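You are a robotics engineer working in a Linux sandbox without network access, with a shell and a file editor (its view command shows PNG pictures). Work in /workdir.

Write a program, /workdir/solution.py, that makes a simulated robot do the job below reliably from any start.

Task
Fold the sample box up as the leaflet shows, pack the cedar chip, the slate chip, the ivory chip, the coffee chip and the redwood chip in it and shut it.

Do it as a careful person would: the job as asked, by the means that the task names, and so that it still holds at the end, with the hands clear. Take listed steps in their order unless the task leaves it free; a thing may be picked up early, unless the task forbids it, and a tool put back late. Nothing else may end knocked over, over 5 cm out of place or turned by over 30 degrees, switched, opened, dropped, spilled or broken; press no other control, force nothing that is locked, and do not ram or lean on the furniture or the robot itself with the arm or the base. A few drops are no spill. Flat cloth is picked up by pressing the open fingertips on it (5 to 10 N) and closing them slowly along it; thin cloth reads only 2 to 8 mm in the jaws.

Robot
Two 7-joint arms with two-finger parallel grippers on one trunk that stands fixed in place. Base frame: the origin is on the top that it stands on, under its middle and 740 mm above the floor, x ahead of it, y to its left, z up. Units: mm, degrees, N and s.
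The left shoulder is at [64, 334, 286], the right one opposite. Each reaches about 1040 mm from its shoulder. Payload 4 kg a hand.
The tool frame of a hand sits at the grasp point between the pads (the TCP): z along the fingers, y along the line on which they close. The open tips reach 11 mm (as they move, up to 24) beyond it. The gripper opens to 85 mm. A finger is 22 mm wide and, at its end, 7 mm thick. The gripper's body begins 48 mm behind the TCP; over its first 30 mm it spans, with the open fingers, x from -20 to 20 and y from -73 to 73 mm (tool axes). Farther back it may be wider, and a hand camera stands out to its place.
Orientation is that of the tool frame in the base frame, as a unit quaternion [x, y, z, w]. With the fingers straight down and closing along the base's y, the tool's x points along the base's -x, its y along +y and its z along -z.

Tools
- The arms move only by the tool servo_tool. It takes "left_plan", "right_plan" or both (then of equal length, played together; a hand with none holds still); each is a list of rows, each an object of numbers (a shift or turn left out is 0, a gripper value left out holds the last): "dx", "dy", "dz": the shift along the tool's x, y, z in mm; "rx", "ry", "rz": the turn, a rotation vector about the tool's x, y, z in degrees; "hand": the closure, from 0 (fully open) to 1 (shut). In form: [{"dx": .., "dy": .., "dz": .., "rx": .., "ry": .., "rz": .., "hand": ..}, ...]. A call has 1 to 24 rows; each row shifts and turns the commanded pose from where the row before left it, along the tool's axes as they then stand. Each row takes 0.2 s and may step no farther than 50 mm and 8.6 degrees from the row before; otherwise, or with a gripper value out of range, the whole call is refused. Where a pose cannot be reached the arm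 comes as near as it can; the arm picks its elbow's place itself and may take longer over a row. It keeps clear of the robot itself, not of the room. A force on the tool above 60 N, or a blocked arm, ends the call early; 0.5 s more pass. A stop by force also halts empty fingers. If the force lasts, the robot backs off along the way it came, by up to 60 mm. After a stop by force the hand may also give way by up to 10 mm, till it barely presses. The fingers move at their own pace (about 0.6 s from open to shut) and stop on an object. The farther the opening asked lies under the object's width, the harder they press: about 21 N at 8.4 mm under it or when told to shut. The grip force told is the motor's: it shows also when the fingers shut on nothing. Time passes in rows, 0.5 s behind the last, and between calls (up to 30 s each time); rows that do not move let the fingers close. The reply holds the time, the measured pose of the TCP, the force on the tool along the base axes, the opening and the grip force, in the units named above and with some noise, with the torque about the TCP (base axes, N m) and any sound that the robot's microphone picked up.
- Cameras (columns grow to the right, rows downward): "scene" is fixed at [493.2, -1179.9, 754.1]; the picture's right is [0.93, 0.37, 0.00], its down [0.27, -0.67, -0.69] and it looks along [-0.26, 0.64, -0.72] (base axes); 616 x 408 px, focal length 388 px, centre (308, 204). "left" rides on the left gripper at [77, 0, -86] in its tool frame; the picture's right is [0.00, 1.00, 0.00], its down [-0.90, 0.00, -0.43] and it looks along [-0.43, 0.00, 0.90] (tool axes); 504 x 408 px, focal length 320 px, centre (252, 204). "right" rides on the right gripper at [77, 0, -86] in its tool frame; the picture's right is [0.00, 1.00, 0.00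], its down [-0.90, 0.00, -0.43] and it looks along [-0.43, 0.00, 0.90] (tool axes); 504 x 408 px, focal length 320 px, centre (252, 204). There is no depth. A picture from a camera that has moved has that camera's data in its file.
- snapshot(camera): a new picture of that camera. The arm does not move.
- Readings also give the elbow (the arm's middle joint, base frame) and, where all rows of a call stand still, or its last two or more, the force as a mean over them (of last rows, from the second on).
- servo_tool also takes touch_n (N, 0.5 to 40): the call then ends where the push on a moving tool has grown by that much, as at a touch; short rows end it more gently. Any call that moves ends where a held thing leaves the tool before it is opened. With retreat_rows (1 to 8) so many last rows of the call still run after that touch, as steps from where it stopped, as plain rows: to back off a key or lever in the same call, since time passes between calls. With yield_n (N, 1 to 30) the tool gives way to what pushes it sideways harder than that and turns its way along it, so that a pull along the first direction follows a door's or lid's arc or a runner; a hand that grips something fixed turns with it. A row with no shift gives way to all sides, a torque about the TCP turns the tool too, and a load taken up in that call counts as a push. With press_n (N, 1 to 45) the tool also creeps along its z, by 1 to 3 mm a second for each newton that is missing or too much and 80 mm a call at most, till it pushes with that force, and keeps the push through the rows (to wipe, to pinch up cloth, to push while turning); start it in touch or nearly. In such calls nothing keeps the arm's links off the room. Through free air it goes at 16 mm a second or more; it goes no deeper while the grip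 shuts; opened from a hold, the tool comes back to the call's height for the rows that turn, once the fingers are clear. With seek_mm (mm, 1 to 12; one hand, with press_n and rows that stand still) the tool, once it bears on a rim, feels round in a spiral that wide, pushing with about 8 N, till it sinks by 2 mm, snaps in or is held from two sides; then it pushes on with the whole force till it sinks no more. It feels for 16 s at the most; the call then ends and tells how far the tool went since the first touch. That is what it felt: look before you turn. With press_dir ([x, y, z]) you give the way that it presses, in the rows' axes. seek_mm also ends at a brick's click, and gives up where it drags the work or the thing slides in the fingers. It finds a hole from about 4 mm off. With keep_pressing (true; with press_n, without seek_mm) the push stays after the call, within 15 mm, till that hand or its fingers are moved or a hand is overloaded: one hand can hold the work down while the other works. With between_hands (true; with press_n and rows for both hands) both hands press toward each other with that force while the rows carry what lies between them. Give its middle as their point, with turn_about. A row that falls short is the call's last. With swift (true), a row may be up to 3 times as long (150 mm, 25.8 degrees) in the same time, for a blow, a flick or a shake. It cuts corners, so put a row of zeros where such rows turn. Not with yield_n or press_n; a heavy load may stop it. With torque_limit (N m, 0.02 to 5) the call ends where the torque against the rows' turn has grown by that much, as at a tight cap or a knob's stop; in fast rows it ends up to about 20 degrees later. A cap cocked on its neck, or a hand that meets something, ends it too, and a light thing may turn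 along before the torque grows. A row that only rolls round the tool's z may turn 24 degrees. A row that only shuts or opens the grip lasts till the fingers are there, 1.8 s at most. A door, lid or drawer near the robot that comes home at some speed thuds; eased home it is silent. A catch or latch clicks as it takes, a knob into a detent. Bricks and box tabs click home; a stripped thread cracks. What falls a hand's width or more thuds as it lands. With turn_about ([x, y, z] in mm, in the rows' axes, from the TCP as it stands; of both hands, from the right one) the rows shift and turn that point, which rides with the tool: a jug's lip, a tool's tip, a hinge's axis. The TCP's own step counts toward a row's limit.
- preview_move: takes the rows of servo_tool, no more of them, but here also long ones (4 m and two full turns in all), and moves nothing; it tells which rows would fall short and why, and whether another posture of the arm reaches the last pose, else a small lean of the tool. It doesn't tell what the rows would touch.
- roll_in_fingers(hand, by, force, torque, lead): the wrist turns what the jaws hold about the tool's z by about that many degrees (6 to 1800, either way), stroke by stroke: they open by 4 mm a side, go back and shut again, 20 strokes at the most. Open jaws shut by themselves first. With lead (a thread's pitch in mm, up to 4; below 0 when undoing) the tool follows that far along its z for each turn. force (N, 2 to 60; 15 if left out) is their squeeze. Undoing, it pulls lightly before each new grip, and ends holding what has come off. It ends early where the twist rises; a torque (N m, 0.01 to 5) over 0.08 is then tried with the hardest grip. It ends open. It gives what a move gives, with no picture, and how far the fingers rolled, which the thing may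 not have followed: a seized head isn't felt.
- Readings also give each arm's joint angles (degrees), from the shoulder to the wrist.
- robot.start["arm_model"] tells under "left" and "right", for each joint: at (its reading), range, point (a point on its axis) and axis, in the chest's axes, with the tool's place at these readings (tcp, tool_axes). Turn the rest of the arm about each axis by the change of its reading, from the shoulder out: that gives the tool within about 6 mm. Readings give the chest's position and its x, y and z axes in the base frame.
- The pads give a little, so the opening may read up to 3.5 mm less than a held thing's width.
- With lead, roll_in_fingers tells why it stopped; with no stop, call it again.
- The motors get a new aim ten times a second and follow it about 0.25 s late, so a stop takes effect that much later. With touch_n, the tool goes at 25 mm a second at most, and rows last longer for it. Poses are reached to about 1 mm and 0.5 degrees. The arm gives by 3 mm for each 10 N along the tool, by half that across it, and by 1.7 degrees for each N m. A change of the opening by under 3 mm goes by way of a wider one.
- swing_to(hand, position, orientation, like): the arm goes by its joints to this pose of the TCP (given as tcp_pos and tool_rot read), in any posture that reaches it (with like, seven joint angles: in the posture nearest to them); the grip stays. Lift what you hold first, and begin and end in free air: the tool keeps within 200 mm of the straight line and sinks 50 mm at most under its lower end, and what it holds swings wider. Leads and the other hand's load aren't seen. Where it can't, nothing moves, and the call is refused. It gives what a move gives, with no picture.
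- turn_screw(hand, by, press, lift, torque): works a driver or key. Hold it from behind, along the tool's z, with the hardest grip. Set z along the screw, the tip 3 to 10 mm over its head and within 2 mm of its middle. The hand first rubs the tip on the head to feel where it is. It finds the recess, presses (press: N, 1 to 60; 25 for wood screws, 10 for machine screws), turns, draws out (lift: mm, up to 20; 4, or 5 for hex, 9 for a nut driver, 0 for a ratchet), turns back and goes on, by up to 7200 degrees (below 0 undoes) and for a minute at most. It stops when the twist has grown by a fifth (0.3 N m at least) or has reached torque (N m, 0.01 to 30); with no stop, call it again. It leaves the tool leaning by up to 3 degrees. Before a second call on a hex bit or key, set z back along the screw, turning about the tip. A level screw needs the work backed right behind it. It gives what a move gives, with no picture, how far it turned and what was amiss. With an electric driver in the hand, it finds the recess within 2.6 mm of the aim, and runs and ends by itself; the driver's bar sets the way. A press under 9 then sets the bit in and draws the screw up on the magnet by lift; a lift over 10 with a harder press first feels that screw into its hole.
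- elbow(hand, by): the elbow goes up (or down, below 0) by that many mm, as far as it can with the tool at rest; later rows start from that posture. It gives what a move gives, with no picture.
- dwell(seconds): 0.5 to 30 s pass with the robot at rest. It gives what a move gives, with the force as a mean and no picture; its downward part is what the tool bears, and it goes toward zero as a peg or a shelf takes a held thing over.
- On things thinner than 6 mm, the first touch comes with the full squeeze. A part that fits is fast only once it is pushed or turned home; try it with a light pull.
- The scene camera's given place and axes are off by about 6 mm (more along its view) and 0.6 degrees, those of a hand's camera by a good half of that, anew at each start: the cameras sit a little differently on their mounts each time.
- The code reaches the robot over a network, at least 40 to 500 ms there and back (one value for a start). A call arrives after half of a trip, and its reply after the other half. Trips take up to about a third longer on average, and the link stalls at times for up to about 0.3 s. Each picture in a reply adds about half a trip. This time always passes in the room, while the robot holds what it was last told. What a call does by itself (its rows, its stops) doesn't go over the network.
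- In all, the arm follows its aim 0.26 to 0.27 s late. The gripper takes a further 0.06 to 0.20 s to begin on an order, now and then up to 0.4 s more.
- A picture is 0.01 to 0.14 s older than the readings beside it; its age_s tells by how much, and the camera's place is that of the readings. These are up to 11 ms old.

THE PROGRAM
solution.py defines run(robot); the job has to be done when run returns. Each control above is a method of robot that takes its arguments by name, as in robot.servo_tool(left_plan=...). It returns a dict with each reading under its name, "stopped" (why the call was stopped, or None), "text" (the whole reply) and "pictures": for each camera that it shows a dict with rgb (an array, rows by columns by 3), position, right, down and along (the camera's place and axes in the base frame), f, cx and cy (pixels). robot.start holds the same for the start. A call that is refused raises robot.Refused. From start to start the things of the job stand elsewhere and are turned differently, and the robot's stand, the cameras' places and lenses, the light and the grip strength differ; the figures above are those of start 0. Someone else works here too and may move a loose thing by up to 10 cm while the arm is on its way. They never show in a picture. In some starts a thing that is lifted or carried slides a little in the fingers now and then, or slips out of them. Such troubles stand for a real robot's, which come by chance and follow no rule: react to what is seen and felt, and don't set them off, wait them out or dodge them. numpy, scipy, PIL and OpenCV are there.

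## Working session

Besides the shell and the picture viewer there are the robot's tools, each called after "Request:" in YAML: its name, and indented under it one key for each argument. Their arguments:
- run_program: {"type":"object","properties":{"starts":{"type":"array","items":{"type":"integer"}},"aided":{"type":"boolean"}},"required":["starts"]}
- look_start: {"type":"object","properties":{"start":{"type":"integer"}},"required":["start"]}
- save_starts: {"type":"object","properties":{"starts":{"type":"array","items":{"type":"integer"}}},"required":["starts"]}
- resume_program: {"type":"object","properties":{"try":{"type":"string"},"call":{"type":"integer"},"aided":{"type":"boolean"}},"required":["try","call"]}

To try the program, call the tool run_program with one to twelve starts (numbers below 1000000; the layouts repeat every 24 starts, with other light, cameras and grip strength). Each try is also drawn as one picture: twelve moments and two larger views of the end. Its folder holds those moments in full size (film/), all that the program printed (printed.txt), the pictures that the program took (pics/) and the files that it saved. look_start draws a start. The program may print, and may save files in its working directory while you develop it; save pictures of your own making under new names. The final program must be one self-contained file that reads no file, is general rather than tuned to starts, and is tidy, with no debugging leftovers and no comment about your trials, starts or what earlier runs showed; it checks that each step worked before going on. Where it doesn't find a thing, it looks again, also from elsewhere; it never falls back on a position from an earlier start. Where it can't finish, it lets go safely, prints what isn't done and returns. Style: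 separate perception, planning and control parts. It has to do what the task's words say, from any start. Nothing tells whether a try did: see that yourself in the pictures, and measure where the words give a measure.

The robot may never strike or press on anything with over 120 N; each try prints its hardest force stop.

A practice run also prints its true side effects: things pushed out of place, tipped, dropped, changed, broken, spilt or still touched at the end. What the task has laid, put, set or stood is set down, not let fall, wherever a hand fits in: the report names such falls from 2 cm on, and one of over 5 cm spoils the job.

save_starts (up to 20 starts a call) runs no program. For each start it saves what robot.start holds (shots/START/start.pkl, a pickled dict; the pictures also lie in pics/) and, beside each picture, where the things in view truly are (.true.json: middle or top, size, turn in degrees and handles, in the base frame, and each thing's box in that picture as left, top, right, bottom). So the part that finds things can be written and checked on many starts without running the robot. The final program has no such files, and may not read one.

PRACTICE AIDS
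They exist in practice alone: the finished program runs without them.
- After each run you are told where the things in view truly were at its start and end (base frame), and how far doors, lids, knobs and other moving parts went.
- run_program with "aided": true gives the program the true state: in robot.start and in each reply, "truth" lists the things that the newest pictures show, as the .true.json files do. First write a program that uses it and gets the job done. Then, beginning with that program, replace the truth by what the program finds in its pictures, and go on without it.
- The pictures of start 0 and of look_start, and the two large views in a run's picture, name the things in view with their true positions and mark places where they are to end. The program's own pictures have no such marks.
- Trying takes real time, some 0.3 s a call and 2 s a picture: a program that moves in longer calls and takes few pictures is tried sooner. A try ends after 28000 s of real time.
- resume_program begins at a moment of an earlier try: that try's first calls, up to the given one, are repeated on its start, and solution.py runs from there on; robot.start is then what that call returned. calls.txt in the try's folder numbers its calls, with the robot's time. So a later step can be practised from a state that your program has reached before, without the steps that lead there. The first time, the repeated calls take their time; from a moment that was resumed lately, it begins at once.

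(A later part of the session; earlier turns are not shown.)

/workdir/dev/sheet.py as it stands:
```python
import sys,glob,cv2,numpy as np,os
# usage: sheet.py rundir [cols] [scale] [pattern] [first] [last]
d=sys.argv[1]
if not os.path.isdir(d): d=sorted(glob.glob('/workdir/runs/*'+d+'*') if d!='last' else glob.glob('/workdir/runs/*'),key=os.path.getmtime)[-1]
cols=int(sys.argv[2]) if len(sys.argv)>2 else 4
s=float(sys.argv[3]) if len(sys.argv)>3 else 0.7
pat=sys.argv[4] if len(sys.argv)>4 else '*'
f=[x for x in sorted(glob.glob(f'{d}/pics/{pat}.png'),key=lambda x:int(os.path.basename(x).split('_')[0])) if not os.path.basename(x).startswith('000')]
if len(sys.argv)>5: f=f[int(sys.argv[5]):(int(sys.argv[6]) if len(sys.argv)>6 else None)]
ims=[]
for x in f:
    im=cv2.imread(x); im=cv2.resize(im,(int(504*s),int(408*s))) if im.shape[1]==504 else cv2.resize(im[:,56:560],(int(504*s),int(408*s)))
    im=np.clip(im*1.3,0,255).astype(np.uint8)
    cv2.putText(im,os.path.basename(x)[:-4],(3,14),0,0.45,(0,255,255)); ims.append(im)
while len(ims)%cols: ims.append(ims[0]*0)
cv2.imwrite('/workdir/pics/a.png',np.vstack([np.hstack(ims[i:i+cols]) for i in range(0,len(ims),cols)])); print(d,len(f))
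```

```bash
cd /workdir && cat $(ls -d runs/* | tail -1)/printed.txt | sed "s/'[lr]be': -*[0-9]*//g; s/'//g" | cut -c1-200 | grep -v "^      M" | head -20; python dev/sheet.py last 4 0.8 '*right' -12
```

```text
 best right 31.5 (0, 0)
carried box [ 322. -540.    2.] 155.0 0 {rs: 70, rfe: 78, , ls: 74, lfe: 79, } | r tip [-123.4    1.3  102.9] w 39.8 F [ 0.1  0.3 -0.3]
 pair -11.8 right [25, 5, -1] (25.0, 0.0, 0, 35, -1)
  [4 -1.3 3.1 3.9]  [10 -2.1 9.3 7.7]  [13 -1.5 11.5 7.0]in 12 box [ 322. -549.    2.] 155.0 0 {rs: 70, rfe: 78, , ls: 74, lfe: 79, } | r tip [  23.5 -198.8   -0. ] w 0.0 F [  1.1 -11.5   7. ]
14 box [ 321. -552.    2.] 155.0 0 {fw: 8, wt: 6, iw: 5, rs: 70, rfe: 78, , ls: 74, lfe: 79, } | r tip [  24.  -195.2   23. ] w 0.0 F [-1.  -7.  -0.2]
24 box [ 321. -552.    2.] 155.0 0 {fw: 13, wt: 12, iw: 11, rs: 70, rfe: 78, , ls: 74, lfe: 79, } | r tip [  23.8 -188.2   40.6] w 0.0 F [-2.  -9.7  1.5]
33 box [ 321. -552.    2.] 155.0 0 {fw: 1, wt: -1, iw: -1, rs: 70, rfe: 78, , ls: 74, lfe: 79, } | r tip [  24.8 -174.5   54.1] w 0.0 F [ 0.1 -0.9  0.1]
42 box [ 321. -552.    2.] 155.0 0 {fw: 1, wt: -1, iw: -1, rs: 70, rfe: 78, , ls: 74, lfe: 79, } | r tip [  25.9 -160.5   66.3] w 0.0 F [-0.1 -0.9  0.6]
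free box [ 321. -552.    2.] 155.0 0 {fw: 1, wt: -1, iw: -1, rs: 70, rfe: 78, , ls: 74, lfe: 79, } | r tip [  25.  -218.5   88.4] w 0.0 F [-1.3 -0.6  0.2]
 pair -9.0 right [-60, 0, -1, 0] (30.0, 0.0, 0, 35, -1)
hold box [ 322. -551.    2.] 155.0 0 {fw: 1, wt: -1, iw: -1, rs: 70, rfe: 78, , ls: 74, lfe: 79, } | l tip [29.7  1.5  8.9] w 0.0 F [ 5.1 -8.2 22.2]
edge 102.76321619367803 0.08883603340581803
Traceback (most recent call last):
  File "solution.py", line 692, in run
    front(D); D.look(); D.say(FRONT)
    ~~~~~^^^
/workdir/runs/042_start2 8
```

View /workdir/pics/a.png

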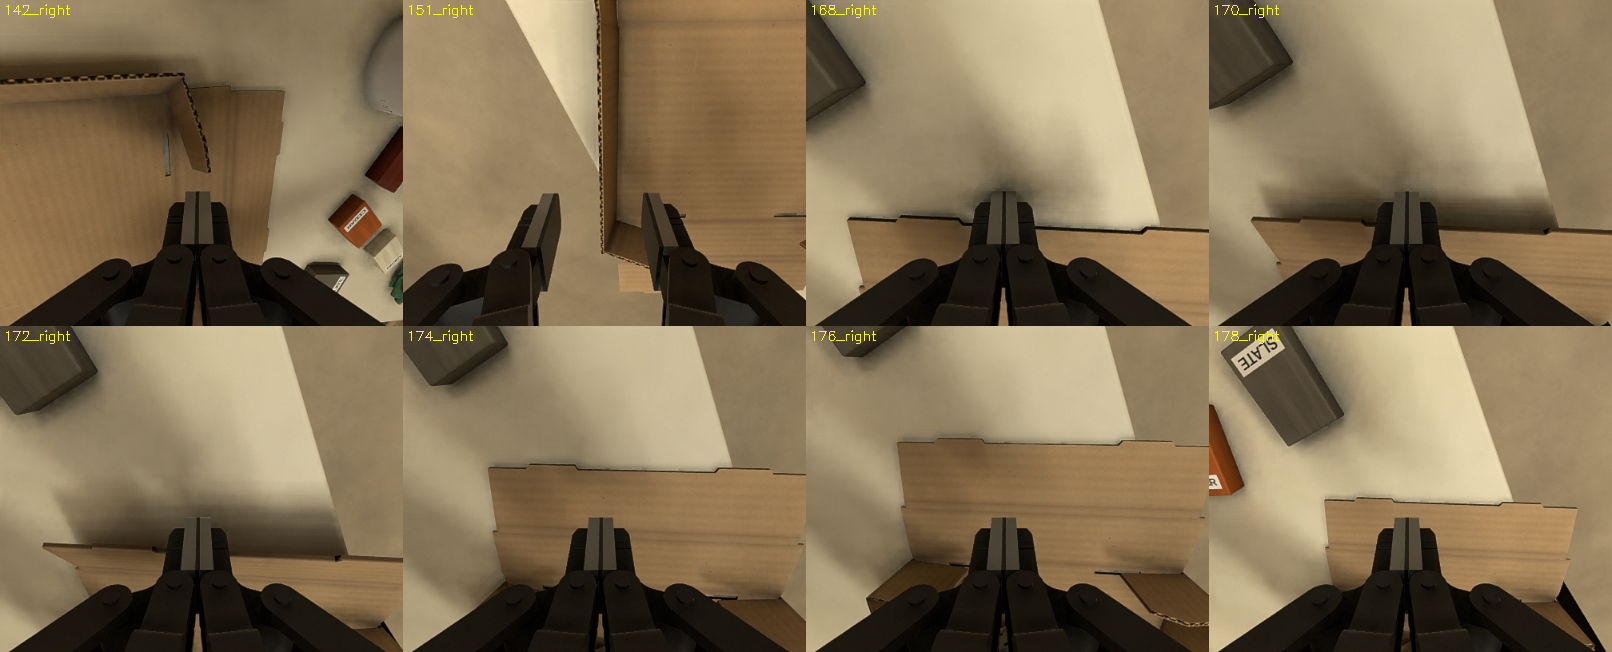

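```bash
cd /workdir; ls; cat mk.sh; wc -l src/*.py dev/*.py
```

```text
dev
mk.sh
pics
runs
shots
solution.py
src
start0
#!/bin/bash
cd /workdir; cat src/a_geom.py src/c_plan.py src/d_ctl.py src/x_dev.py dev/g0.py dev/$1.py > solution.py; python -c "import ast;ast.parse(open('solution.py').read())"
  159 src/a_geom.py
  183 src/c_plan.py
   92 src/d_ctl.py
   53 src/x_dev.py
   66 dev/base.py
   30 dev/e1.py
   19 dev/e2.py
   35 dev/e3.py
   39 dev/e4.py
   36 dev/e5.py
   12 dev/e6.py
    8 dev/e7.py
   38 dev/f1.py
   15 dev/f2.py
   17 dev/f3.py
  200 dev/g0.py
   28 dev/g1.py
    5 dev/g2.py
   17 dev/g3.py
    8 dev/off.py
   16 dev/sheet.py
   12 dev/view.py
 1088 total
```

```bash
cd /workdir; cat src/a_geom.py src/c_plan.py
```

```text
"""Folds the sample box, packs the five chips and shuts the lid.

Parts: geometry (the blank's net), perception, planning, control, and the job itself.
Lengths are in mm, angles in degrees, forces in N.
"""
import itertools

import cv2
import numpy as np
from scipy.spatial.transform import Rotation

# ======================================================================================
# Geometry
# ======================================================================================

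UP = np.array([0.0, 0.0, 1.0])


class Trouble(Exception):
    """A step could not be planned or did not work."""


def unit(v):
    v = np.asarray(v, float)
    return v / np.maximum(np.linalg.norm(v, axis=-1, keepdims=True), 1e-9)


def dot(a, b):
    return np.sum(a * b, axis=-1)


def turn(axis, degrees):
    return Rotation.from_rotvec(unit(axis) * np.radians(degrees)).as_matrix()


def cosd(degrees):
    return np.cos(np.radians(degrees))


def sind(degrees):
    return np.sin(np.radians(degrees))


def wrap(degrees, period=360.0):
    return (degrees + period / 2) % period - period / 2


def heading(degrees):
    return np.array([cosd(degrees), sind(degrees), 0.0])


def bearing(v):
    return np.degrees(np.arctan2(v[..., 1], v[..., 0]))


def tool_frame(along, closing):
    """Orientation of a hand whose fingers point `along` and close along `closing`."""
    z = unit(along)
    y = unit(closing - z * (closing @ z))
    return np.column_stack([np.cross(y, z), y, z])


def tip_reach(width):
    """How far the fingertips stand out beyond the TCP at this opening."""
    return np.sqrt(57.5 ** 2 - (width / 2 - 5.7) ** 2) - 33.0


CARD = 3.0
WALL = 48.0
SIDE_X, EAR_Y, END_Y, LID_Y, FLAP_Y, WING_X = 111.5, 83.3, 86.5, 134.4, 297.7, 107.0


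def _net():
    """The flat blank: panel -> (parent, point on its crease, direction away from it, outline).

    The origin is the middle of the base, X runs to the right side and Y towards the lid.
    """
    def strip(half, y0, y1):
        return [(-half, y0), (half, y0), (half, y1), (-half, y1)]

    inner = [(109.5, -141.5), (106.5, -186.5), (80, -186.5), (78, -189.3), (48.5, -189.3), (46.5, -186.5)]
    net = {
        "base": (None, (0, 0), (0, 1), strip(SIDE_X, -END_Y, END_Y)),
        "front wall": ("base", (0, -END_Y), (0, -1), strip(SIDE_X, -END_Y, -134.6)),
        "wall top": ("front wall", (0, -134.6), (0, -1), strip(110.0, -134.6, -141.5)),
        "inner wall": ("wall top", (0, -141.5), (0, -1), inner + [(-x, y) for x, y in inner[::-1]]),
        "back wall": ("base", (0, END_Y), (0, 1), strip(SIDE_X, END_Y, LID_Y)),
        "lid": ("back wall", (0, LID_Y), (0, 1), strip(WING_X, LID_Y, FLAP_Y)),
        "lid flap": ("lid", (0, FLAP_Y), (0, 1), [(-102, FLAP_Y), (102, FLAP_Y), (90, 336), (-90, 336)]),
    }
    for word, s in (("right", 1), ("left", -1)):
        def mirrored(points):
            return [(s * x, y) for x, y in points]

        side = word + " side"
        net[side] = ("base", (s * SIDE_X, 0), (s, 0),
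                     mirrored([(SIDE_X, -EAR_Y), (159.5, -EAR_Y), (159.5, EAR_Y), (SIDE_X, EAR_Y)]))
        net[word + " front ear"] = (side, (s * 136, -EAR_Y), (0, -1), mirrored(
            [(114.5, -EAR_Y), (114.5, -142), (147.5, -142), (157.5, -123.5), (157.5, -EAR_Y)]))
        net[word + " back ear"] = (side, (s * 136, EAR_Y), (0, 1), mirrored(
            [(114.5, EAR_Y), (114.5, 137.5), (147.5, 137.5), (157.5, 118.5), (157.5, EAR_Y)]))
        net[word + " lid wing"] = ("lid", (s * WING_X, 225), (s, 0), mirrored(
            [(WING_X, 140), (117, 146), (126, 152), (137, 167), (146.8, 185), (146.5, 275), (WING_X, 290)]))
    return {name: (parent, np.array([*at, CARD / 2]), np.array([*out, 0.0]), np.array(outline, float))
            for name, (parent, at, out, outline) in net.items()}


NET = _net()


class Box:
    """Where the blank lies and how far each of its creases is folded."""

    def __init__(self, origin, yaw, angles=None):
        self.origin = np.array([origin[0], origin[1], 0.0])
        self.yaw = float(yaw)
        self.angles = dict.fromkeys(NET, 0.0) | (angles or {})
        self.axes = turn(UP, self.yaw)
        self._placed = {None: (self.axes, self.origin)}

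    def folded(self, angles):
        return Box(self.origin, self.yaw, self.angles | angles)

    def placement(self, panel):
        """Rotation and shift that take the panel from the flat net to the base frame."""
        if panel not in self._placed:
            parent, at, out, _ = NET[panel]
            rot, shift = self.placement(parent)
            own = turn(np.cross(out, UP), self.angles[panel])
            self._placed[panel] = rot @ own, shift + rot @ (at - own @ at)
        return self._placed[panel]

    def point(self, p, panel=None):
        rot, shift = self.placement(panel)
        return np.asarray(p, float) @ rot.T + shift

    def local(self, p):
        return (np.asarray(p, float) - self.origin) @ self.axes

    def outline(self, panel, height=CARD / 2):
        flat = NET[panel][3]
        return self.point(np.column_stack([flat, np.full(len(flat), height)]), panel)

    def crease(self, panel):
        """A point on the panel's crease, its unfolded direction and the side it folds to."""
        parent, at, out, _ = NET[panel]
        rot = self.placement(parent)[0]
        return self.point(at, parent), rot @ out, rot @ UP

    def plates(self, without=()):
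        """The panels as rectangles (middle, axes, half sizes)."""
        plates = []
        for panel, (_, _, _, flat) in NET.items():
            if panel not in without:
                low, high = flat.min(0), flat.max(0)
                plates.append((self.point([*(low + high) / 2, CARD / 2], panel), self.placement(panel)[0],
                               np.array([*(high - low) / 2, CARD / 2])))
        return plates


# ======================================================================================
# Planning
# ======================================================================================

HANDS = ("left", "right")
UPPER_ARM, FOREARM, WRIST = 420.8, 314.3, 309.5
OPEN = 85.3


def other(hand):
    return HANDS[1 - HANDS.index(hand)]


def hand_spheres(width):
    """Spheres (x, y, z, radius) that cover a hand in its tool frame; the first four are the fingers."""
    y, tip, k = width / 2, tip_reach(width), width / OPEN
    finger = [(0, y + 4, tip - 9, 9), (0, y + 6, tip - 26, 11), (0, y + 18, tip - 49, 16),
              (0, 36 + 26 * k, -42 - 13 * k, 16), (0, 47 + 10 * k, -60 - 20 * k, 16),
              (0, 18, -68, 21), (58, 18, -152, 26)]
    pairs = [(x, s * y, z, r) for x, y, z, r in finger for s in (1, -1)]
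    trunk = [(0, 0, z, 41) for z in (-120, -155, -190, -225)] + [(0, 0, -265, 47), (0, 0, -WRIST, 50)]
    return np.array(pairs + trunk + [(-43, 0, -103, 27), (80, 0, -100, 26)], float)


class Arm:
    """Reach and shape of one arm with its elbow up, for many tool poses at once."""

    def __init__(self, start, hand):
        joints = np.array(start["arm_model"][hand]["point"])
        chest = np.array(start["chest position"])
        self.shoulder = chest + [joints[0][0], joints[0][1], joints[1][2]]
        self.foot = self.shoulder * [1, 1, 0]

    def posture(self, p, rot):
        """Elbow, wrist and the wrist's three joint angles."""
        z = rot[..., 2]
        wrist = p - WRIST * z
        span = np.linalg.norm(wrist - self.shoulder, axis=-1, keepdims=True)
        u = (wrist - self.shoulder) / span
        across = unit(np.cross(UP, u))
        along = np.minimum((UPPER_ARM ** 2 - FOREARM ** 2 + span ** 2) / (2 * span), UPPER_ARM)
        elbow = self.shoulder + along * u + np.sqrt(UPPER_ARM ** 2 - along ** 2) * np.cross(u, across)
        fore = unit(wrist - elbow)
        bend_axis = unit(np.cross(fore, z))
        zero = np.cross(z, bend_axis)
        twist = np.arctan2(dot(np.cross(across, bend_axis), fore), dot(across, bend_axis))
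        bend = np.arccos(np.clip(dot(fore, z), -1, 1))
        roll = np.arctan2(dot(np.cross(zero, rot[..., 0]), z), dot(zero, rot[..., 0]))
        return elbow, wrist, np.degrees([twist, bend, roll])

    def slack(self, p, rot):
        """How far each pose is from the arm's limits, in mm or half degrees; below 0 it is out of reach."""
        _, wrist, (twist, bend, roll) = self.posture(p, rot)
        arm = wrist - self.shoulder
        span = np.linalg.norm(arm, axis=-1)
        return np.min([span - 262, 718 - span, np.hypot(arm[..., 0], arm[..., 1]) - 150,
                       2 * (140 - abs(twist)), 2 * (bend - 14), 2 * (113 - bend), 2 * (168 - abs(roll)),
                       2 * (165 - abs(bearing(arm)))], axis=0)

    def spheres(self, p, rot, width):
        """Centres (pose, sphere, xyz) and radii of the spheres that cover the hand and the arm."""
        hand = hand_spheres(width)
        elbow, wrist, _ = self.posture(p, rot)
        links = [wrist + (elbow - wrist) * t for t in (0.2, 0.4, 0.6, 0.8, 1.0)]
        links += [elbow + (self.shoulder - elbow) * t for t in (0.2, 0.4, 0.6, 0.8)]
        centres = np.concatenate([p[:, None] + np.einsum("nij,kj->nki", rot, hand[:, :3]), np.stack(links, 1)], 1)
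        return centres, np.concatenate([hand[:, 3], [52, 55, 58, 62, 68, 66, 62, 58, 55]])

    def column(self):
        return np.array([self.foot + UP * z for z in np.arange(20, 301, 40)]), np.full(8, 52.0)

    def encode(self, pose):
        """Coordinates in which a straight line between two reachable poses stays reachable."""
        p, rot = pose
        _, wrist, (_, _, roll) = self.posture(p, rot)
        arm = wrist - self.shoulder
        z = turn(UP, -bearing(arm)) @ rot[:, 2]
        lean = unit(z[:2]) * np.degrees(np.arccos(np.clip(-z[2], -1, 1)))
        return np.array([bearing(arm), np.hypot(*arm[:2]), p[2], *lean, roll])

    def decode(self, q):
        azimuth, radius, height, lean, roll = q[:, 0], q[:, 1], q[:, 2], q[:, 3:5], q[:, 5]
        tilt = np.linalg.norm(lean, axis=1)
        swing = Rotation.from_rotvec(np.outer(azimuth, UP), degrees=True)
        z = swing.apply(np.column_stack([unit(lean) * sind(tilt)[:, None], -cosd(tilt)]))
        p = self.foot + swing.apply(np.outer(radius, [1, 0, 0])) + WRIST * z
        p[:, 2] = height
        x = unit(np.cross(swing.apply([0, 1, 0]), z))
        rot = np.stack([x, np.cross(z, x), z], -1)
        extra = roll - self.posture(p, rot)[2][2]
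        return p, rot @ Rotation.from_rotvec(np.outer(extra, UP), degrees=True).as_matrix()


def plate_gap(centres, radii, plates):
    """Least gap between spheres and blocks (middle, axes, half sizes), for each pose."""
    gap = np.full(len(centres), 1e3)
    for middle, axes, half in plates:
        outside = np.maximum(abs((centres - middle) @ axes) - half, 0)
        gap = np.minimum(gap, (np.linalg.norm(outside, axis=-1) - radii).min(1))
    return gap


def sphere_gap(centres, radii, body):
    """Least gap between spheres and a resting body of spheres, for each pose."""
    flat = centres.reshape(-1, 3)
    squared = dot(flat, flat)[:, None] + dot(body[0], body[0]) - 2 * flat @ body[0].T
    gaps = (np.sqrt(np.maximum(squared, 0)) - body[1]).min(1)
    return (gaps.reshape(centres.shape[:2]) - radii).min(1)


def stack(poses):
    return np.array([pose[0] for pose in poses]), np.array([pose[1] for pose in poses])


def lifted(pose, height):
    return pose[0] + UP * height, pose[1]


class Planner:
    """Picks tool poses and paths that the arms reach without touching anything unasked."""

    def __init__(self, start):
        self.arms = {hand: Arm(start, hand) for hand in HANDS}
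        self.blocks = []
        self.rng = np.random.default_rng(0)

    def body(self, hand, pose, width):
        centres, radii = self.arms[hand].spheres(*stack([pose]), width)
        return centres[0], radii

    def margins(self, hand, p, rot, width, plates=(), body=None, touching=False):
        """The least of reach and clearances for each pose; below 0 the pose is not usable.

        With `touching` the fingers are meant to touch the table and the plates.
        """
        arm = self.arms[hand]
        centres, radii = arm.spheres(p, rot, width)
        skip = 4 if touching else 0
        own = len(radii) - 6
        margins = [arm.slack(p, rot),
                   3 * ((centres[:, skip:, 2] - radii[skip:]).min(1) - 5),
                   plate_gap(centres, radii, self.blocks) - 8,
                   3 * (plate_gap(centres[:, skip:], radii[skip:], plates) - (0 if touching else 10)),
                   sphere_gap(centres[:, :own], radii[:own], arm.column()) - 15,
                   sphere_gap(centres, radii, self.arms[other(hand)].column()) - 15]
        if body is not None:
            margins.append(sphere_gap(centres, radii, body) - 15)
        return np.min(margins, axis=0)

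    def route(self, hand, start, goal, width, plates, body):
        """Poses along a free path between two poses in free air."""
        arm = self.arms[hand]
        a, b = arm.encode(start), arm.encode(goal)
        scale = np.array([7.0, 1, 1, 5, 5, 4])
        ends = self.margins(hand, *stack([start, goal]), width, plates, body)
        need = min(0.0, ends.min() - 3)

        def sampled(points):
            legs = [np.linspace(u, v, int(np.linalg.norm((v - u) * scale) / 25) + 2)[1:]
                    for u, v in zip(points, points[1:])]
            return arm.decode(np.concatenate(legs))

        def raised(q, height):
            return np.array([q[0], q[1], max(q[2], height), *q[3:]])

        def detours():
            yield []
            for height in (150, 220, 300, 380):
                yield [raised(a, height), raised(b, height)]
            for spread in np.linspace(0.3, 1.5, 400):
                middle = (a + b) / 2 + self.rng.normal(size=6) * [25, 120, 80, 15, 15, 30] * spread
                middle = raised(middle, 150)
                yield [middle]
                yield [raised(a + (middle - a) * self.rng.random(6), 120), middle,
                       raised(b + (middle - b) * self.rng.random(6), 120)]

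        for via in detours():
            p, rot = sampled([a, *via, b])
            if self.margins(hand, p, rot, width, plates, body).min() >= need:
                return list(zip(p, rot))[:-1] + [goal]
        raise Trouble(f"no free path for the {hand} hand")
```

```bash
cd /workdir; cat src/d_ctl.py src/x_dev.py; cat dev/g2.py
```

```text
# ======================================================================================
# Control
# ======================================================================================

def closure(width):
    return float(np.clip(1 - width / OPEN, 0, 1))


class Hands:
    """Turns poses into servo rows and keeps the latest readings."""

    def __init__(self, robot):
        self.robot = robot
        self.reading = robot.start
        self.aim = {hand: self.pose(hand) for hand in HANDS}

    def note(self, reply):
        if "left_tcp_pos" in reply:
            self.reading = reply
        return reply

    def pose(self, hand):
        return (np.array(self.reading[hand + "_tcp_pos"], float),
                Rotation.from_quat(self.reading[hand + "_tool_rot"]).as_matrix())

    def force(self, hand):
        return np.array(self.reading[hand + "_force"], float)

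    def width(self, hand):
        return float(np.clip(self.reading[hand + "_width"], 0, OPEN))

    def picture(self, camera):
        return self.note(self.robot.snapshot(camera=camera))["pictures"][camera]

    def rows(self, hand, poses, step, width):
        """Rows through the poses; a pose may carry the opening as a third item."""
        p, rot = self.aim[hand]
        rows = []
        for q, goal, *opening in poses:
            spin = Rotation.from_matrix(rot.T @ goal).as_rotvec(degrees=True)
            n = int(max(1, np.ceil(np.linalg.norm(q - p) / step), np.ceil(np.linalg.norm(spin) / 8.4)))
            shift, bit = (q - p) / n, Rotation.from_rotvec(spin / n, degrees=True).as_matrix()
            for _ in range(n):
                rows.append(dict(zip(("dx", "dy", "dz", "rx", "ry", "rz"), map(float, [*rot.T @ shift, *spin / n]))))
                p, rot = p + shift, rot @ bit
            if opening:
                rows[-1]["hand"] = closure(opening[0])
        if width is not None:
            rows[0]["hand"] = closure(width)
        return rows

    def move(self, hand, poses, step=45.0, width=None, **options):
        """Runs the hand through the poses; True if a touch ended the move early."""
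        rows = self.rows(hand, poses, step, width)
        for first in range(0, len(rows), 24):
            reply = self.note(self.robot.servo_tool(**{hand + "_plan": rows[first:first + 24]}, **options))
            short = "out of reach" in reply["text"] or "short by" in reply["text"]
            if reply["stopped"] or short:
                self.resync(hand)
                if "left the tool" in (reply["stopped"] or ""):
                    self.aim[hand] = self.pose(hand)
                    return self.move(hand, poses[-1:], step, width, **options)
                if short or "touch_n" not in options:
                    raise Trouble(f"the {hand} hand was stopped: {reply['stopped'] or reply['text'][:300]}")
                return True
        if options:
            self.resync(hand)
        else:
            self.aim[hand] = poses[-1][:2]
        return False

    def resync(self, hand):
        """Takes the pose that the arm is told to hold from its measured pose and its give under load."""
        p, rot = self.pose(hand)
        self.aim[hand] = p - rot @ (rot.T @ self.force(hand) * [0.15, 0.15, 0.35]), rot

    def settle(self, hand, pose):
        """Ends a move in free air exactly on the pose."""
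        self.move(hand, [pose] * 2)
        self.aim[hand] = self.pose(hand)
        self.move(hand, [pose] * 2)

    def wait(self, hand, rows=3, width=None):
        self.move(hand, [self.aim[hand]] * rows, width=width)

    def press(self, hand, way, force, poses=None, rows=8, **options):
        """Pushes along `way` with a set force, at rest or through the poses."""
        rot = self.aim[hand][1]
        self.move(hand, poses or [self.aim[hand]] * rows, press_n=float(force),
                  press_dir=[float(v) for v in rot.T @ unit(way)], **options)


np.set_printoptions(suppress=True, precision=1, linewidth=200)
class Dev:
    def __init__(s, robot):
        s.robot=robot; s.H=Hands(robot); s.P=Planner(robot.start); s.T={}; s.sounds=[]
        note=s.H.note
        def n2(rep):
            for t in rep.get('truth',[]) or []: s.T[t['name']]=t
            s.sounds+=[l for l in rep.get('text','').split('\n') if 'sound' in l or 'click' in l]
            return note(rep)
        s.H.note=n2; n2(robot.start)
    def look(s,*cams):
        for c in cams or ('scene',): s.H.picture(c)
        t=s.T['sample box']
        s.box=Box(t['centre'],t['yaw'],{k[11:]:v['now'] for k,v in s.T.items() if 'now' in v})
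        if 'leaflet' in s.T or hasattr(s,'leaf'):
            c,y=(s.T['leaflet']['centre'],s.T['leaflet']['yaw']) if 'leaflet' in s.T else s.leaf
            ax=turn(UP,y); ax=ax if (ax[:,1]@(np.array(c)-s.box.origin))>0 else turn(UP,y+180)
            s.P.blocks=[(np.array(c)-ax[:,1]*21,ax@turn([1,0,0],-30),np.array([215,5,152.]))]
        return s.box
    def say(s,tag,h=None):
        b=s.box; t=s.T['sample box']
        out=[tag,'box',np.array(t['centre']),t['yaw'],t['tilt'],{''.join(w[0] for w in k.split()) if ' ' in k else k:round(v) for k,v in b.angles.items() if abs(v)>0.6}]
        if h:
            p,R=s.H.pose(h); w=s.H.width(h)
            out+=['|',h[0],'tip',b.local(p+R[:,2]*tip_reach(w)),'w',w,'F',s.H.force(h)@b.axes]
        print(*out)
    def body(s,h): return s.P.body(h,s.H.pose(h),s.H.width(h))
    def travel(s,h,goal,width=None):
        w=max(s.H.width(h),width or 0)
        path=s.P.route(h,s.H.aim[h],goal,w,s.box.plates(),s.body(other(h)))
        s.H.move(h,path,width=width)
    def best(s,h,cands,width,without=(),avoid=True):
        """cands: (cost,poses,info)"""
        out=[]
        for cost,poses,info in cands:
            m=s.P.margins(h,*stack(poses),width,s.box.plates(without),s.body(other(h)) if avoid else None,True).min()
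            out.append((cost-min(m,15)+(1000 if m<0 else 0),m,poses,info))
        out.sort(key=lambda t:t[0]); print(' best',h,round(out[0][1],1),out[0][3])
        if out[0][1]<-15: raise Trouble('none')
        return out[0][2],out[0][3]
    def hold(s,h,X,Y,force=25,w=60,z=CARD):
        spot=s.box.point([X,Y,z]); az=bearing(spot-s.P.arms[h].shoulder); c=[]
        for d in (-30,-15,0,15,30):
            for pitch in range(0,61,5):
              for flip in (1,-1):
                f=heading(az+d); R=tool_frame(f*sind(pitch)-UP*cosd(pitch),flip*np.cross(UP,f))
                p=spot+UP*11*sind(pitch)-R[:,2]*tip_reach(w)
                c.append((pitch*0.5+abs(d)*0.1+(5 if R[2,0]<0 else 0),[(p+UP*70,R),(p,R)],(d,pitch,flip)))
        (a,b),_=s.best(h,c,w,avoid=False)
        s.travel(h,a,w); s.H.move(h,[lifted(b,4)]); s.H.press(h,-UP,force,keep_pressing=True)
    def release(s,h,up=70):
        s.H.resync(h); a=s.H.aim[h]; s.H.move(h,[lifted(a,12)],step=6); s.H.move(h,[lifted(a,up)]*2); s.H.aim[h]=s.H.pose(h)
def run(robot):
    D=Dev(robot); H=D.H; D.leaf=([-96,-612,133],87); D.look('scene','right','left')
    carry(D,'right','left side',Box((320,-540),155))
    front_start(D); D.look()
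    front(D); D.look(); D.say('FRONT')
```

```bash
cd /workdir; cat dev/g0.py
```

```text
def family(name):
    return [name]+[k for c in NET if NET[c][0]==name for k in family(c)]
def hold_cands(D,h,spots,w=0):
    P=D.P; S=np.array(spots,float); G=np.array(list(itertools.product(range(len(S)),(-45,-30,-15,0,15,30,45),range(-20,66,5),(1,-1))))
    k,d,pitch,flip=G.T; spot=D.box.point(np.column_stack([S[:,1:],np.full(len(S),CARD)]))[k]
    az=bearing(spot-P.arms[h].shoulder)+d; f=np.column_stack([cosd(az),sind(az),0*az])
    z=f*sind(pitch)[:,None]-UP*cosd(pitch)[:,None]; y=np.cross(UP,f)*flip[:,None]; R=np.stack([np.cross(y,z),y,z],-1)
    p=spot+np.outer(11*abs(sind(pitch)),UP)-z*tip_reach(w)
    cost=S[k,0]+abs(pitch)*0.4+abs(d)*0.1+5*(R[:,2,0]<0)
    ok=np.flatnonzero((P.arms[h].slack(p,R)>=0)&(P.arms[h].slack(p+UP*70,R)>=0))
    if not len(ok): return []
    m=P.margins(h,p[ok],R[ok],w,D.box.plates(),None,True)
    return sorted([(cost[i]-min(mm,15),(p[i],R[i]),(*S[k[i],1:].tolist(),*G[i,1:].tolist())) for i,mm in zip(ok,m) if mm>=0],key=lambda t:t[0])
def pair(D,works,spots,without,width=0,quiet=False):
    """works: (cost,hand,poses,info); spots: f(info)->list"""
    P=D.P; pl=D.box.plates(without); W=[]; top=-1e9
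    for h in HANDS:
        mine=[w for w in works if w[1]==h]; n=len(mine[0][2])
        p,R=stack([q for w in mine for q in w[2]]); ok=np.flatnonzero(P.arms[h].slack(p,R).reshape(-1,n).min(1)>=0)
        if not len(ok): continue
        idx=(ok[:,None]*n+np.arange(n)).ravel(); m=P.margins(h,p[idx],R[idx],width,pl,None,True).reshape(-1,n).min(1)
        W+=[(mine[i][0]-min(mm,15),*mine[i][1:]) for i,mm in zip(ok,m) if mm>=0]
    W.sort(key=lambda t:t[0]); cache={}; best=None
    for cw,h,poses,info in W[:30]:
        sp=tuple(spots(info)); g=other(h)
        if (g,sp) not in cache:
            c=hold_cands(D,g,sp); c=c[::max(1,len(c)//250)]
            cache[g,sp]=c,(P.arms[g].spheres(*stack([x[1] for x in c]),0) if c else None)
        c,sph=cache[g,sp]
        if not c or (best and cw+c[0][0]>best[0]): continue
        cc,r=P.arms[h].spheres(*stack(poses),width)
        ok=np.flatnonzero(sphere_gap(*sph,(cc.reshape(-1,3),np.tile(r,len(cc))))>=16)
        if len(ok) and (not best or cw+c[ok[0]][0]<best[0]): best=(cw+c[ok[0]][0],h,poses,info,*c[ok[0]][1:])
    if not best: raise Trouble(f'no pair {len(W)}')
    if quiet: return best
    print(' pair',round(best[0],1),best[1],[x for x in best[3] if not callable(x)],best[5])
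    return best[1:5]
def park(D,h,goal_other,w=0):
    """get hand h out of the way of the other hand's goal"""
    H=D.H; g=other(h); body=D.P.body(g,goal_other,w)
    if D.P.margins(h,*stack([H.aim[h]]),H.width(h),(),body).min()>40: return
    arm=D.P.arms[h]; sgn=np.sign(arm.shoulder[1])
    for az in (50,30,70,10):
        p,R=arm.decode(np.array([[sgn*az,430,300,0,0,0.]]))
        if D.P.margins(h,p,R,H.width(h),D.box.plates(),body).min()>10: return D.travel(h,(p[0],R[0]))
def take_hold(D,g,hp,force):
    H=D.H; park(D,other(g),lifted(hp,70))
    D.travel(g,lifted(hp,70),0); H.move(g,[lifted(hp,4)]); H.press(g,-UP,force,keep_pressing=True)
def stylus(box,name,along,pitch,flip,sideface=False):
    at,e,n=box.crease(name); a=np.cross(n,e); a=a*np.sign(a@(box.axes[:,1]+box.axes[:,0]))
    R=turn(e,pitch)@tool_frame(-n,flip*(a if sideface else e)); at=at+a*along; u,v=(11,7) if sideface else (7,11)
    return lambda x,z,w=0:(at+e*(x+u+w/2)+n*(z-1.5+v*abs(sind(pitch)))-R[:,2]*tip_reach(w),R,w)
def moment(D,h,name):
    at,e,n=D.box.crease(name); p,R=D.H.pose(h); t=p+R[:,2]*tip_reach(0)-at; F=D.H.force(h)
    return round(((F@e)*(t@n)-(F@n)*(t@e-7))/1000,2)

def reporter(D,h,name):
    H=D.H; g=other(h); g0=H.pose(g)[0]
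    def rep(tag):
        D.look(h); D.say(tag,h); t=H.reading['text']
        print('      M',moment(D,h,name),'holder',H.force(g)@D.box.axes,(H.pose(g)[0]-g0)@D.box.axes,D.sounds); D.sounds=[]
    return rep
def bite(D,h,pose,e,L,push):
    H=D.H; z=-2
    for k in range(3):
        H.move(h,[pose(L+5,z)],step=4); fz=H.force(h)[2]
        if fz>4: z+=(fz-6)/2.6; break
        z-=4
    table=fz>4
    if not table: raise Trouble('no table')
    deep=push*0.4
    for k in range(6):
        H.move(h,[pose(L-deep,z)],step=4)
        F=H.force(h); miss=push-F@e+0.4*max(F[2],0)*table
        print('  [%.0f %.1f %.1f %.1f]'%(deep,z,F@e,F[2]),end='')
        if miss<1: break
        deep+=min(miss*1.2,6)
        if table: z+=np.clip((F[2]-6)/2.6,-2,2)
    return deep,z
def first_stroke(D,h,name,pose,L,push,top,rep):
    H=D.H; at,e,n=D.box.crease(name)
    D.travel(h,pose(L+5,70)[:2],0); H.settle(h,pose(L+5,5))
    deep,z=bite(D,h,pose,e,L,push); rep('in %d'%deep)
    z=min(z+max(H.force(h)[2],0)/2.6,0)
    H.move(h,[pose(L*cosd(t)-deep-min(t/8,2),L*sind(t)+z) for t in np.linspace(0,top,4)],step=3); rep('top')
    H.move(h,[pose(L+10,L*sind(top)*0.7),pose(L+10,5)],step=10); rep('back')
def drag(D,h,shift,spot=(0,20)):
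    H=D.H; b=D.box; c=[]; p0=b.point([*spot,CARD])
    for roll in range(0,360,30):
        R=tool_frame(-UP,heading(b.yaw+roll))
        c.append((0,[(p0+np.array([*shift,0])*t-R[:,2]*tip_reach(0),R) for t in (0,1)],roll))
    park(D,other(h),lifted(c[0][1][0],50))
    poses,_=D.best(h,c,0,without=NET)
    D.travel(h,lifted(poses[0],70),0); H.move(h,[lifted(poses[0],4)]); H.press(h,-UP,10,rows=6)
    dz=H.aim[h][0][2]-poses[0][0][2]
    H.move(h,[lifted(p,dz) for p in poses],step=8); D.release(h); D.look(h); D.say('dragged',h)
def carry(D,h,name,goal):
    H=D.H; b=D.box; s=np.sign(NET[name][2][0]); dy=wrap(goal.yaw-b.yaw); c=[]
    for Y in (-50,0,50):
      for pitch in (0,-10,10,-20,20):
        for flip in (1,-1):
            def pose(t,X=SIDE_X,z=22,w=0):
                m=Box(b.origin*(1-t)+goal.origin*t,b.yaw+dy*t); R=turn(m.axes[:,0],pitch)@tool_frame(-UP,flip*m.axes[:,0])
                return m.point([s*X,Y,z])-R[:,2]*tip_reach(0),R,w
            X=SIDE_X+35*cosd(b.angles[name])
            c.append((abs(pitch)*0.3+abs(Y)*0.05,[pose(0,X,100,40),pose(0,X,22,40),pose(0,X-3,22,20),pose(0),pose(0),pose(0)]+[pose(t) for t in np.linspace(0,1,6)[1:]]+[pose(1),pose(1,X,22,40),pose(1,X,22,40),pose(1,X,100,40)],(Y,pitch)))
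    park(D,other(h),c[0][1][0][:2],40)
    poses,_=D.best(h,c,30,without=NET)
    D.travel(h,poses[0][:2],40); H.move(h,poses[1:],step=15); D.look(h); D.say('carried',h)
def side(D,name,L=48,push=16,end=150):
    H=D.H; s=np.sign(NET[name][2][0]); W=[]
    for h in HANDS:
      for along in (-40,-20,0,20,40,60):
        for pitch in range(-15,16,5):
          for flip in (1,-1):
            pose=stylus(D.box,name,along,pitch,flip,True)
            W.append((abs(pitch)*0.7+abs(along)*0.1,h,[pose(L+5,70),pose(L+5,0),pose(L-25,0),pose(0,L-10),pose(-L+5,14)],(along,pitch,flip)))
    h,poses,info,hp=pair(D,W,lambda i:[(abs(X)*0.2,-s*X,i[0]) for X in (0,20,40)],family(name)); g=other(h)
    take_hold(D,g,hp,24); D.look(g); D.say('hold',g); rep=reporter(D,h,name)
    first_stroke(D,h,name,stylus(D.box,name,*info,True),L,push,45,rep)
    t0=D.box.angles[name]
    if t0>8:
        pose=stylus(D.box,name,*info,True); low=max(L*sind(t0)-13,1); drop=L*sind(t0)-low
        H.move(h,[pose(L*cosd(t0)+12,low),pose(L*cosd(t0)-4,low)],step=5); rep('bite')
        H.move(h,[pose(L*cosd(t)-4,L*sind(t)-drop) for t in np.linspace(t0,75,6)[1:]],step=5); rep(75)
        r=38
        H.move(h,[pose(r*cosd(t)+1.5*sind(t)-3,1.5+r*sind(t)-1.5*cosd(t)) for t in (90,105,120,135,end,end+8)],step=8); rep('end')
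        H.move(h,[pose(-15,40),pose(10,55),pose(10,100)],step=15)
    else: H.move(h,[stylus(D.box,name,*info,True)(L+15,100)])
    H.aim[h]=H.pose(h); rep('free'); D.release(g)
def ear_path(box,name,R,end):
    parent,at,out,flat=NET[name]; s=np.sign(at[0]); c,e,n=box.crease(name); L=np.ptp(flat[:,1])
    c=box.point([s*(SIDE_X+20),at[1],1.5],parent); c[2]=16; n=unit(n*[1,1,0]); e=unit(e*[1,1,0])
    def pose(t,z=0):
        u=e*cosd(t)+n*sind(t); v=n*cosd(t)-e*sind(t); r=np.interp(t,[40,90],[L-2,L-14])
        return c+u*r-v*14+UP*(z+np.interp(t,[0,50],[0,8]))-R[:,2]*tip_reach(0),R
    t0=box.angles[name]-18
    return [pose(t0,70),pose(t0)]+[pose(t) for t in np.linspace(t0,end,9)[1:]]+[pose(end-25),pose(end-40,70)]
def ear(D,name,end=150):
    H=D.H; s=np.sign(NET[name][1][0]); W=[]
    for h in HANDS:
      az=bearing(D.box.crease(name)[0]-D.P.arms[h].shoulder)
      for roll in range(0,360,45):
        for pitch in (0,-10,10,-20,20):
            f=heading(az); R=turn(np.cross(f,UP),pitch)@tool_frame(-UP,heading(D.box.yaw+roll))
            W.append((abs(pitch)+(3 if roll%90 else 0),h,ear_path(D.box,name,R,end),(roll,pitch,lambda R=R:R)))
    h,poses,info,hp=pair(D,W,lambda i:[(abs(X)*0.05,-s*X,Y) for X in (0,35,70) for Y in (-30,0,40)],family(NET[name][0])); g=other(h)
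    take_hold(D,g,hp,18); D.look(g); rep=reporter(D,h,name)
    path=ear_path(D.box,name,info[2](),end)
    D.travel(h,path[0],0); H.move(h,path[1:5],step=15); rep('mid'); H.move(h,path[5:-2],step=15); rep('end'); H.move(h,path[-2:]); rep('free'); D.release(g)
def roll_path(pose):
    over=[pose(-3.5+38*cosd(t)+1.5*sind(t),49.5+38*sind(t)-1.5*cosd(t)) for t in (90,110,130,150,165,176)]
    spread=[pose(-43,53,w) for w in (8,16,24,32,40,48)]
    down=[pose(-43,45,48),pose(-43,37,43),pose(-43,28,39),pose(-41,20,36),pose(-38,14,33)]
    shut=[pose(-5-w,12,w) for w in (27,21,15,9)]+[pose(-10.5,12,0)]*4
    return over,spread,down,shut
def front_plan(D,L=100,quiet=False):
    name='front wall'; W=[]
    for h in HANDS:
      for along in (-90,-60,-25,0,25,60,90):
        for pitch in range(-20,21,10):
          for p0 in range(-30,31,10):
           for flip in (1,-1):
            if abs(p0-pitch)>20: continue
            pose=stylus(D.box,name,along,pitch,flip); far=stylus(D.box,name,along,p0,flip)
            W.append((abs(pitch)*0.7+abs(p0)*0.3+abs(along)*0.1,h,[far(L+5,70),far(L+5,0),pose(0,90),pose(-43,53,48),pose(-38,14,33)],(along,pitch,flip,p0)))
    return pair(D,W,lambda i:[(abs(Y)*0.05,X,Y) for X in (-85,-60,-30,0,30,60,85) for Y in (0,45)],family(name)+['right front ear','left front ear'],24,quiet)
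def front_start(D,L=100):
    H=D.H; name='front wall'; W=[]
    for along in (-25,0,25):
      for pt in range(-20,21,5):
        for fl in (1,-1):
            pz=stylus(D.box,name,along,pt,fl,True)
            W+=[(abs(pt)*0.7,hh,[pz(L+5,70),pz(L+5,0),pz(60,65)],(along,pt,fl)) for hh in HANDS]
    h,poses,info,hp=pair(D,W,lambda i:[(abs(X)*0.4,i[0]+X,Y) for X in (-60,-40,-20,0,20,40,60) for Y in (0,45)],family(name)); g=other(h)
    take_hold(D,g,hp,24); D.look(g); rep=reporter(D,h,name)
    pose=stylus(D.box,name,*info,True); at,e,n=D.box.crease(name)
    D.travel(h,pose(L+5,70)[:2],0); H.settle(h,pose(L+5,5))
    deep,z=bite(D,h,pose,e,L,9); rep('in %d'%deep); z=min(z+max(H.force(h)[2],0)/2.6,0)
    for t in (14,24,33,42):
        deep+=np.clip((8-H.force(h)@e)*0.7,0,4)+1
        H.move(h,[pose(L*cosd(t)-deep,L*sind(t)+z)],step=4); rep(t)
    H.move(h,[pose(L+10,50),pose(L+10,90)],step=15); rep('free'); D.release(g)
def front(D,L=97):
    H=D.H; name='front wall'
    h,poses,info,hp=front_plan(D); g=other(h); along,pitch,flip,p0=info
    take_hold(D,g,hp,24); D.look(g); D.say('hold',g); rep=reporter(D,h,name)
    at,e,n=D.box.crease(name); tip=D.box.point([0,-186.5-2.8*(46<abs(along)+11 and abs(along)<89),0],'inner wall')-at
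    x0,z0=tip@e,tip@n+1.5; t0=np.degrees(np.arctan2(z0,x0)); L=np.hypot(x0,z0); print('edge',x0,z0)
    if z0<5: raise Trouble('front')
    pose=stylus(D.box,name,along,pitch,flip); low=max(z0-14,1); drop=z0-low
    def far(t): return stylus(D.box,name,along,np.interp(t,[t0,80],[p0,pitch]),flip)
    D.travel(h,far(0)(L+15,70)[:2])
    H.move(h,[far(0)(x0+12,low),far(0)(x0+1,low)],step=10); rep('bite')
    for ts in ((t0+8,t0+16,t0+24),(45,55,65),(75,85,95)):
        H.move(h,[far(t)((L-2)*cosd(t)+1,(L-2)*sind(t)-drop) for t in ts],step=8); rep(ts[-1])
    over,spread,down,shut=roll_path(pose)
    for tag,part in zip(('over1','over','spread','down','shut'),(over[1:3],over[3:],spread,down,shut)):
        H.move(h,part,step=10); rep(tag)
    H.move(h,[pose(-10.5-15,12,30)]*3+[pose(-25.5,100,30)]); rep('free'); D.release(g)
```

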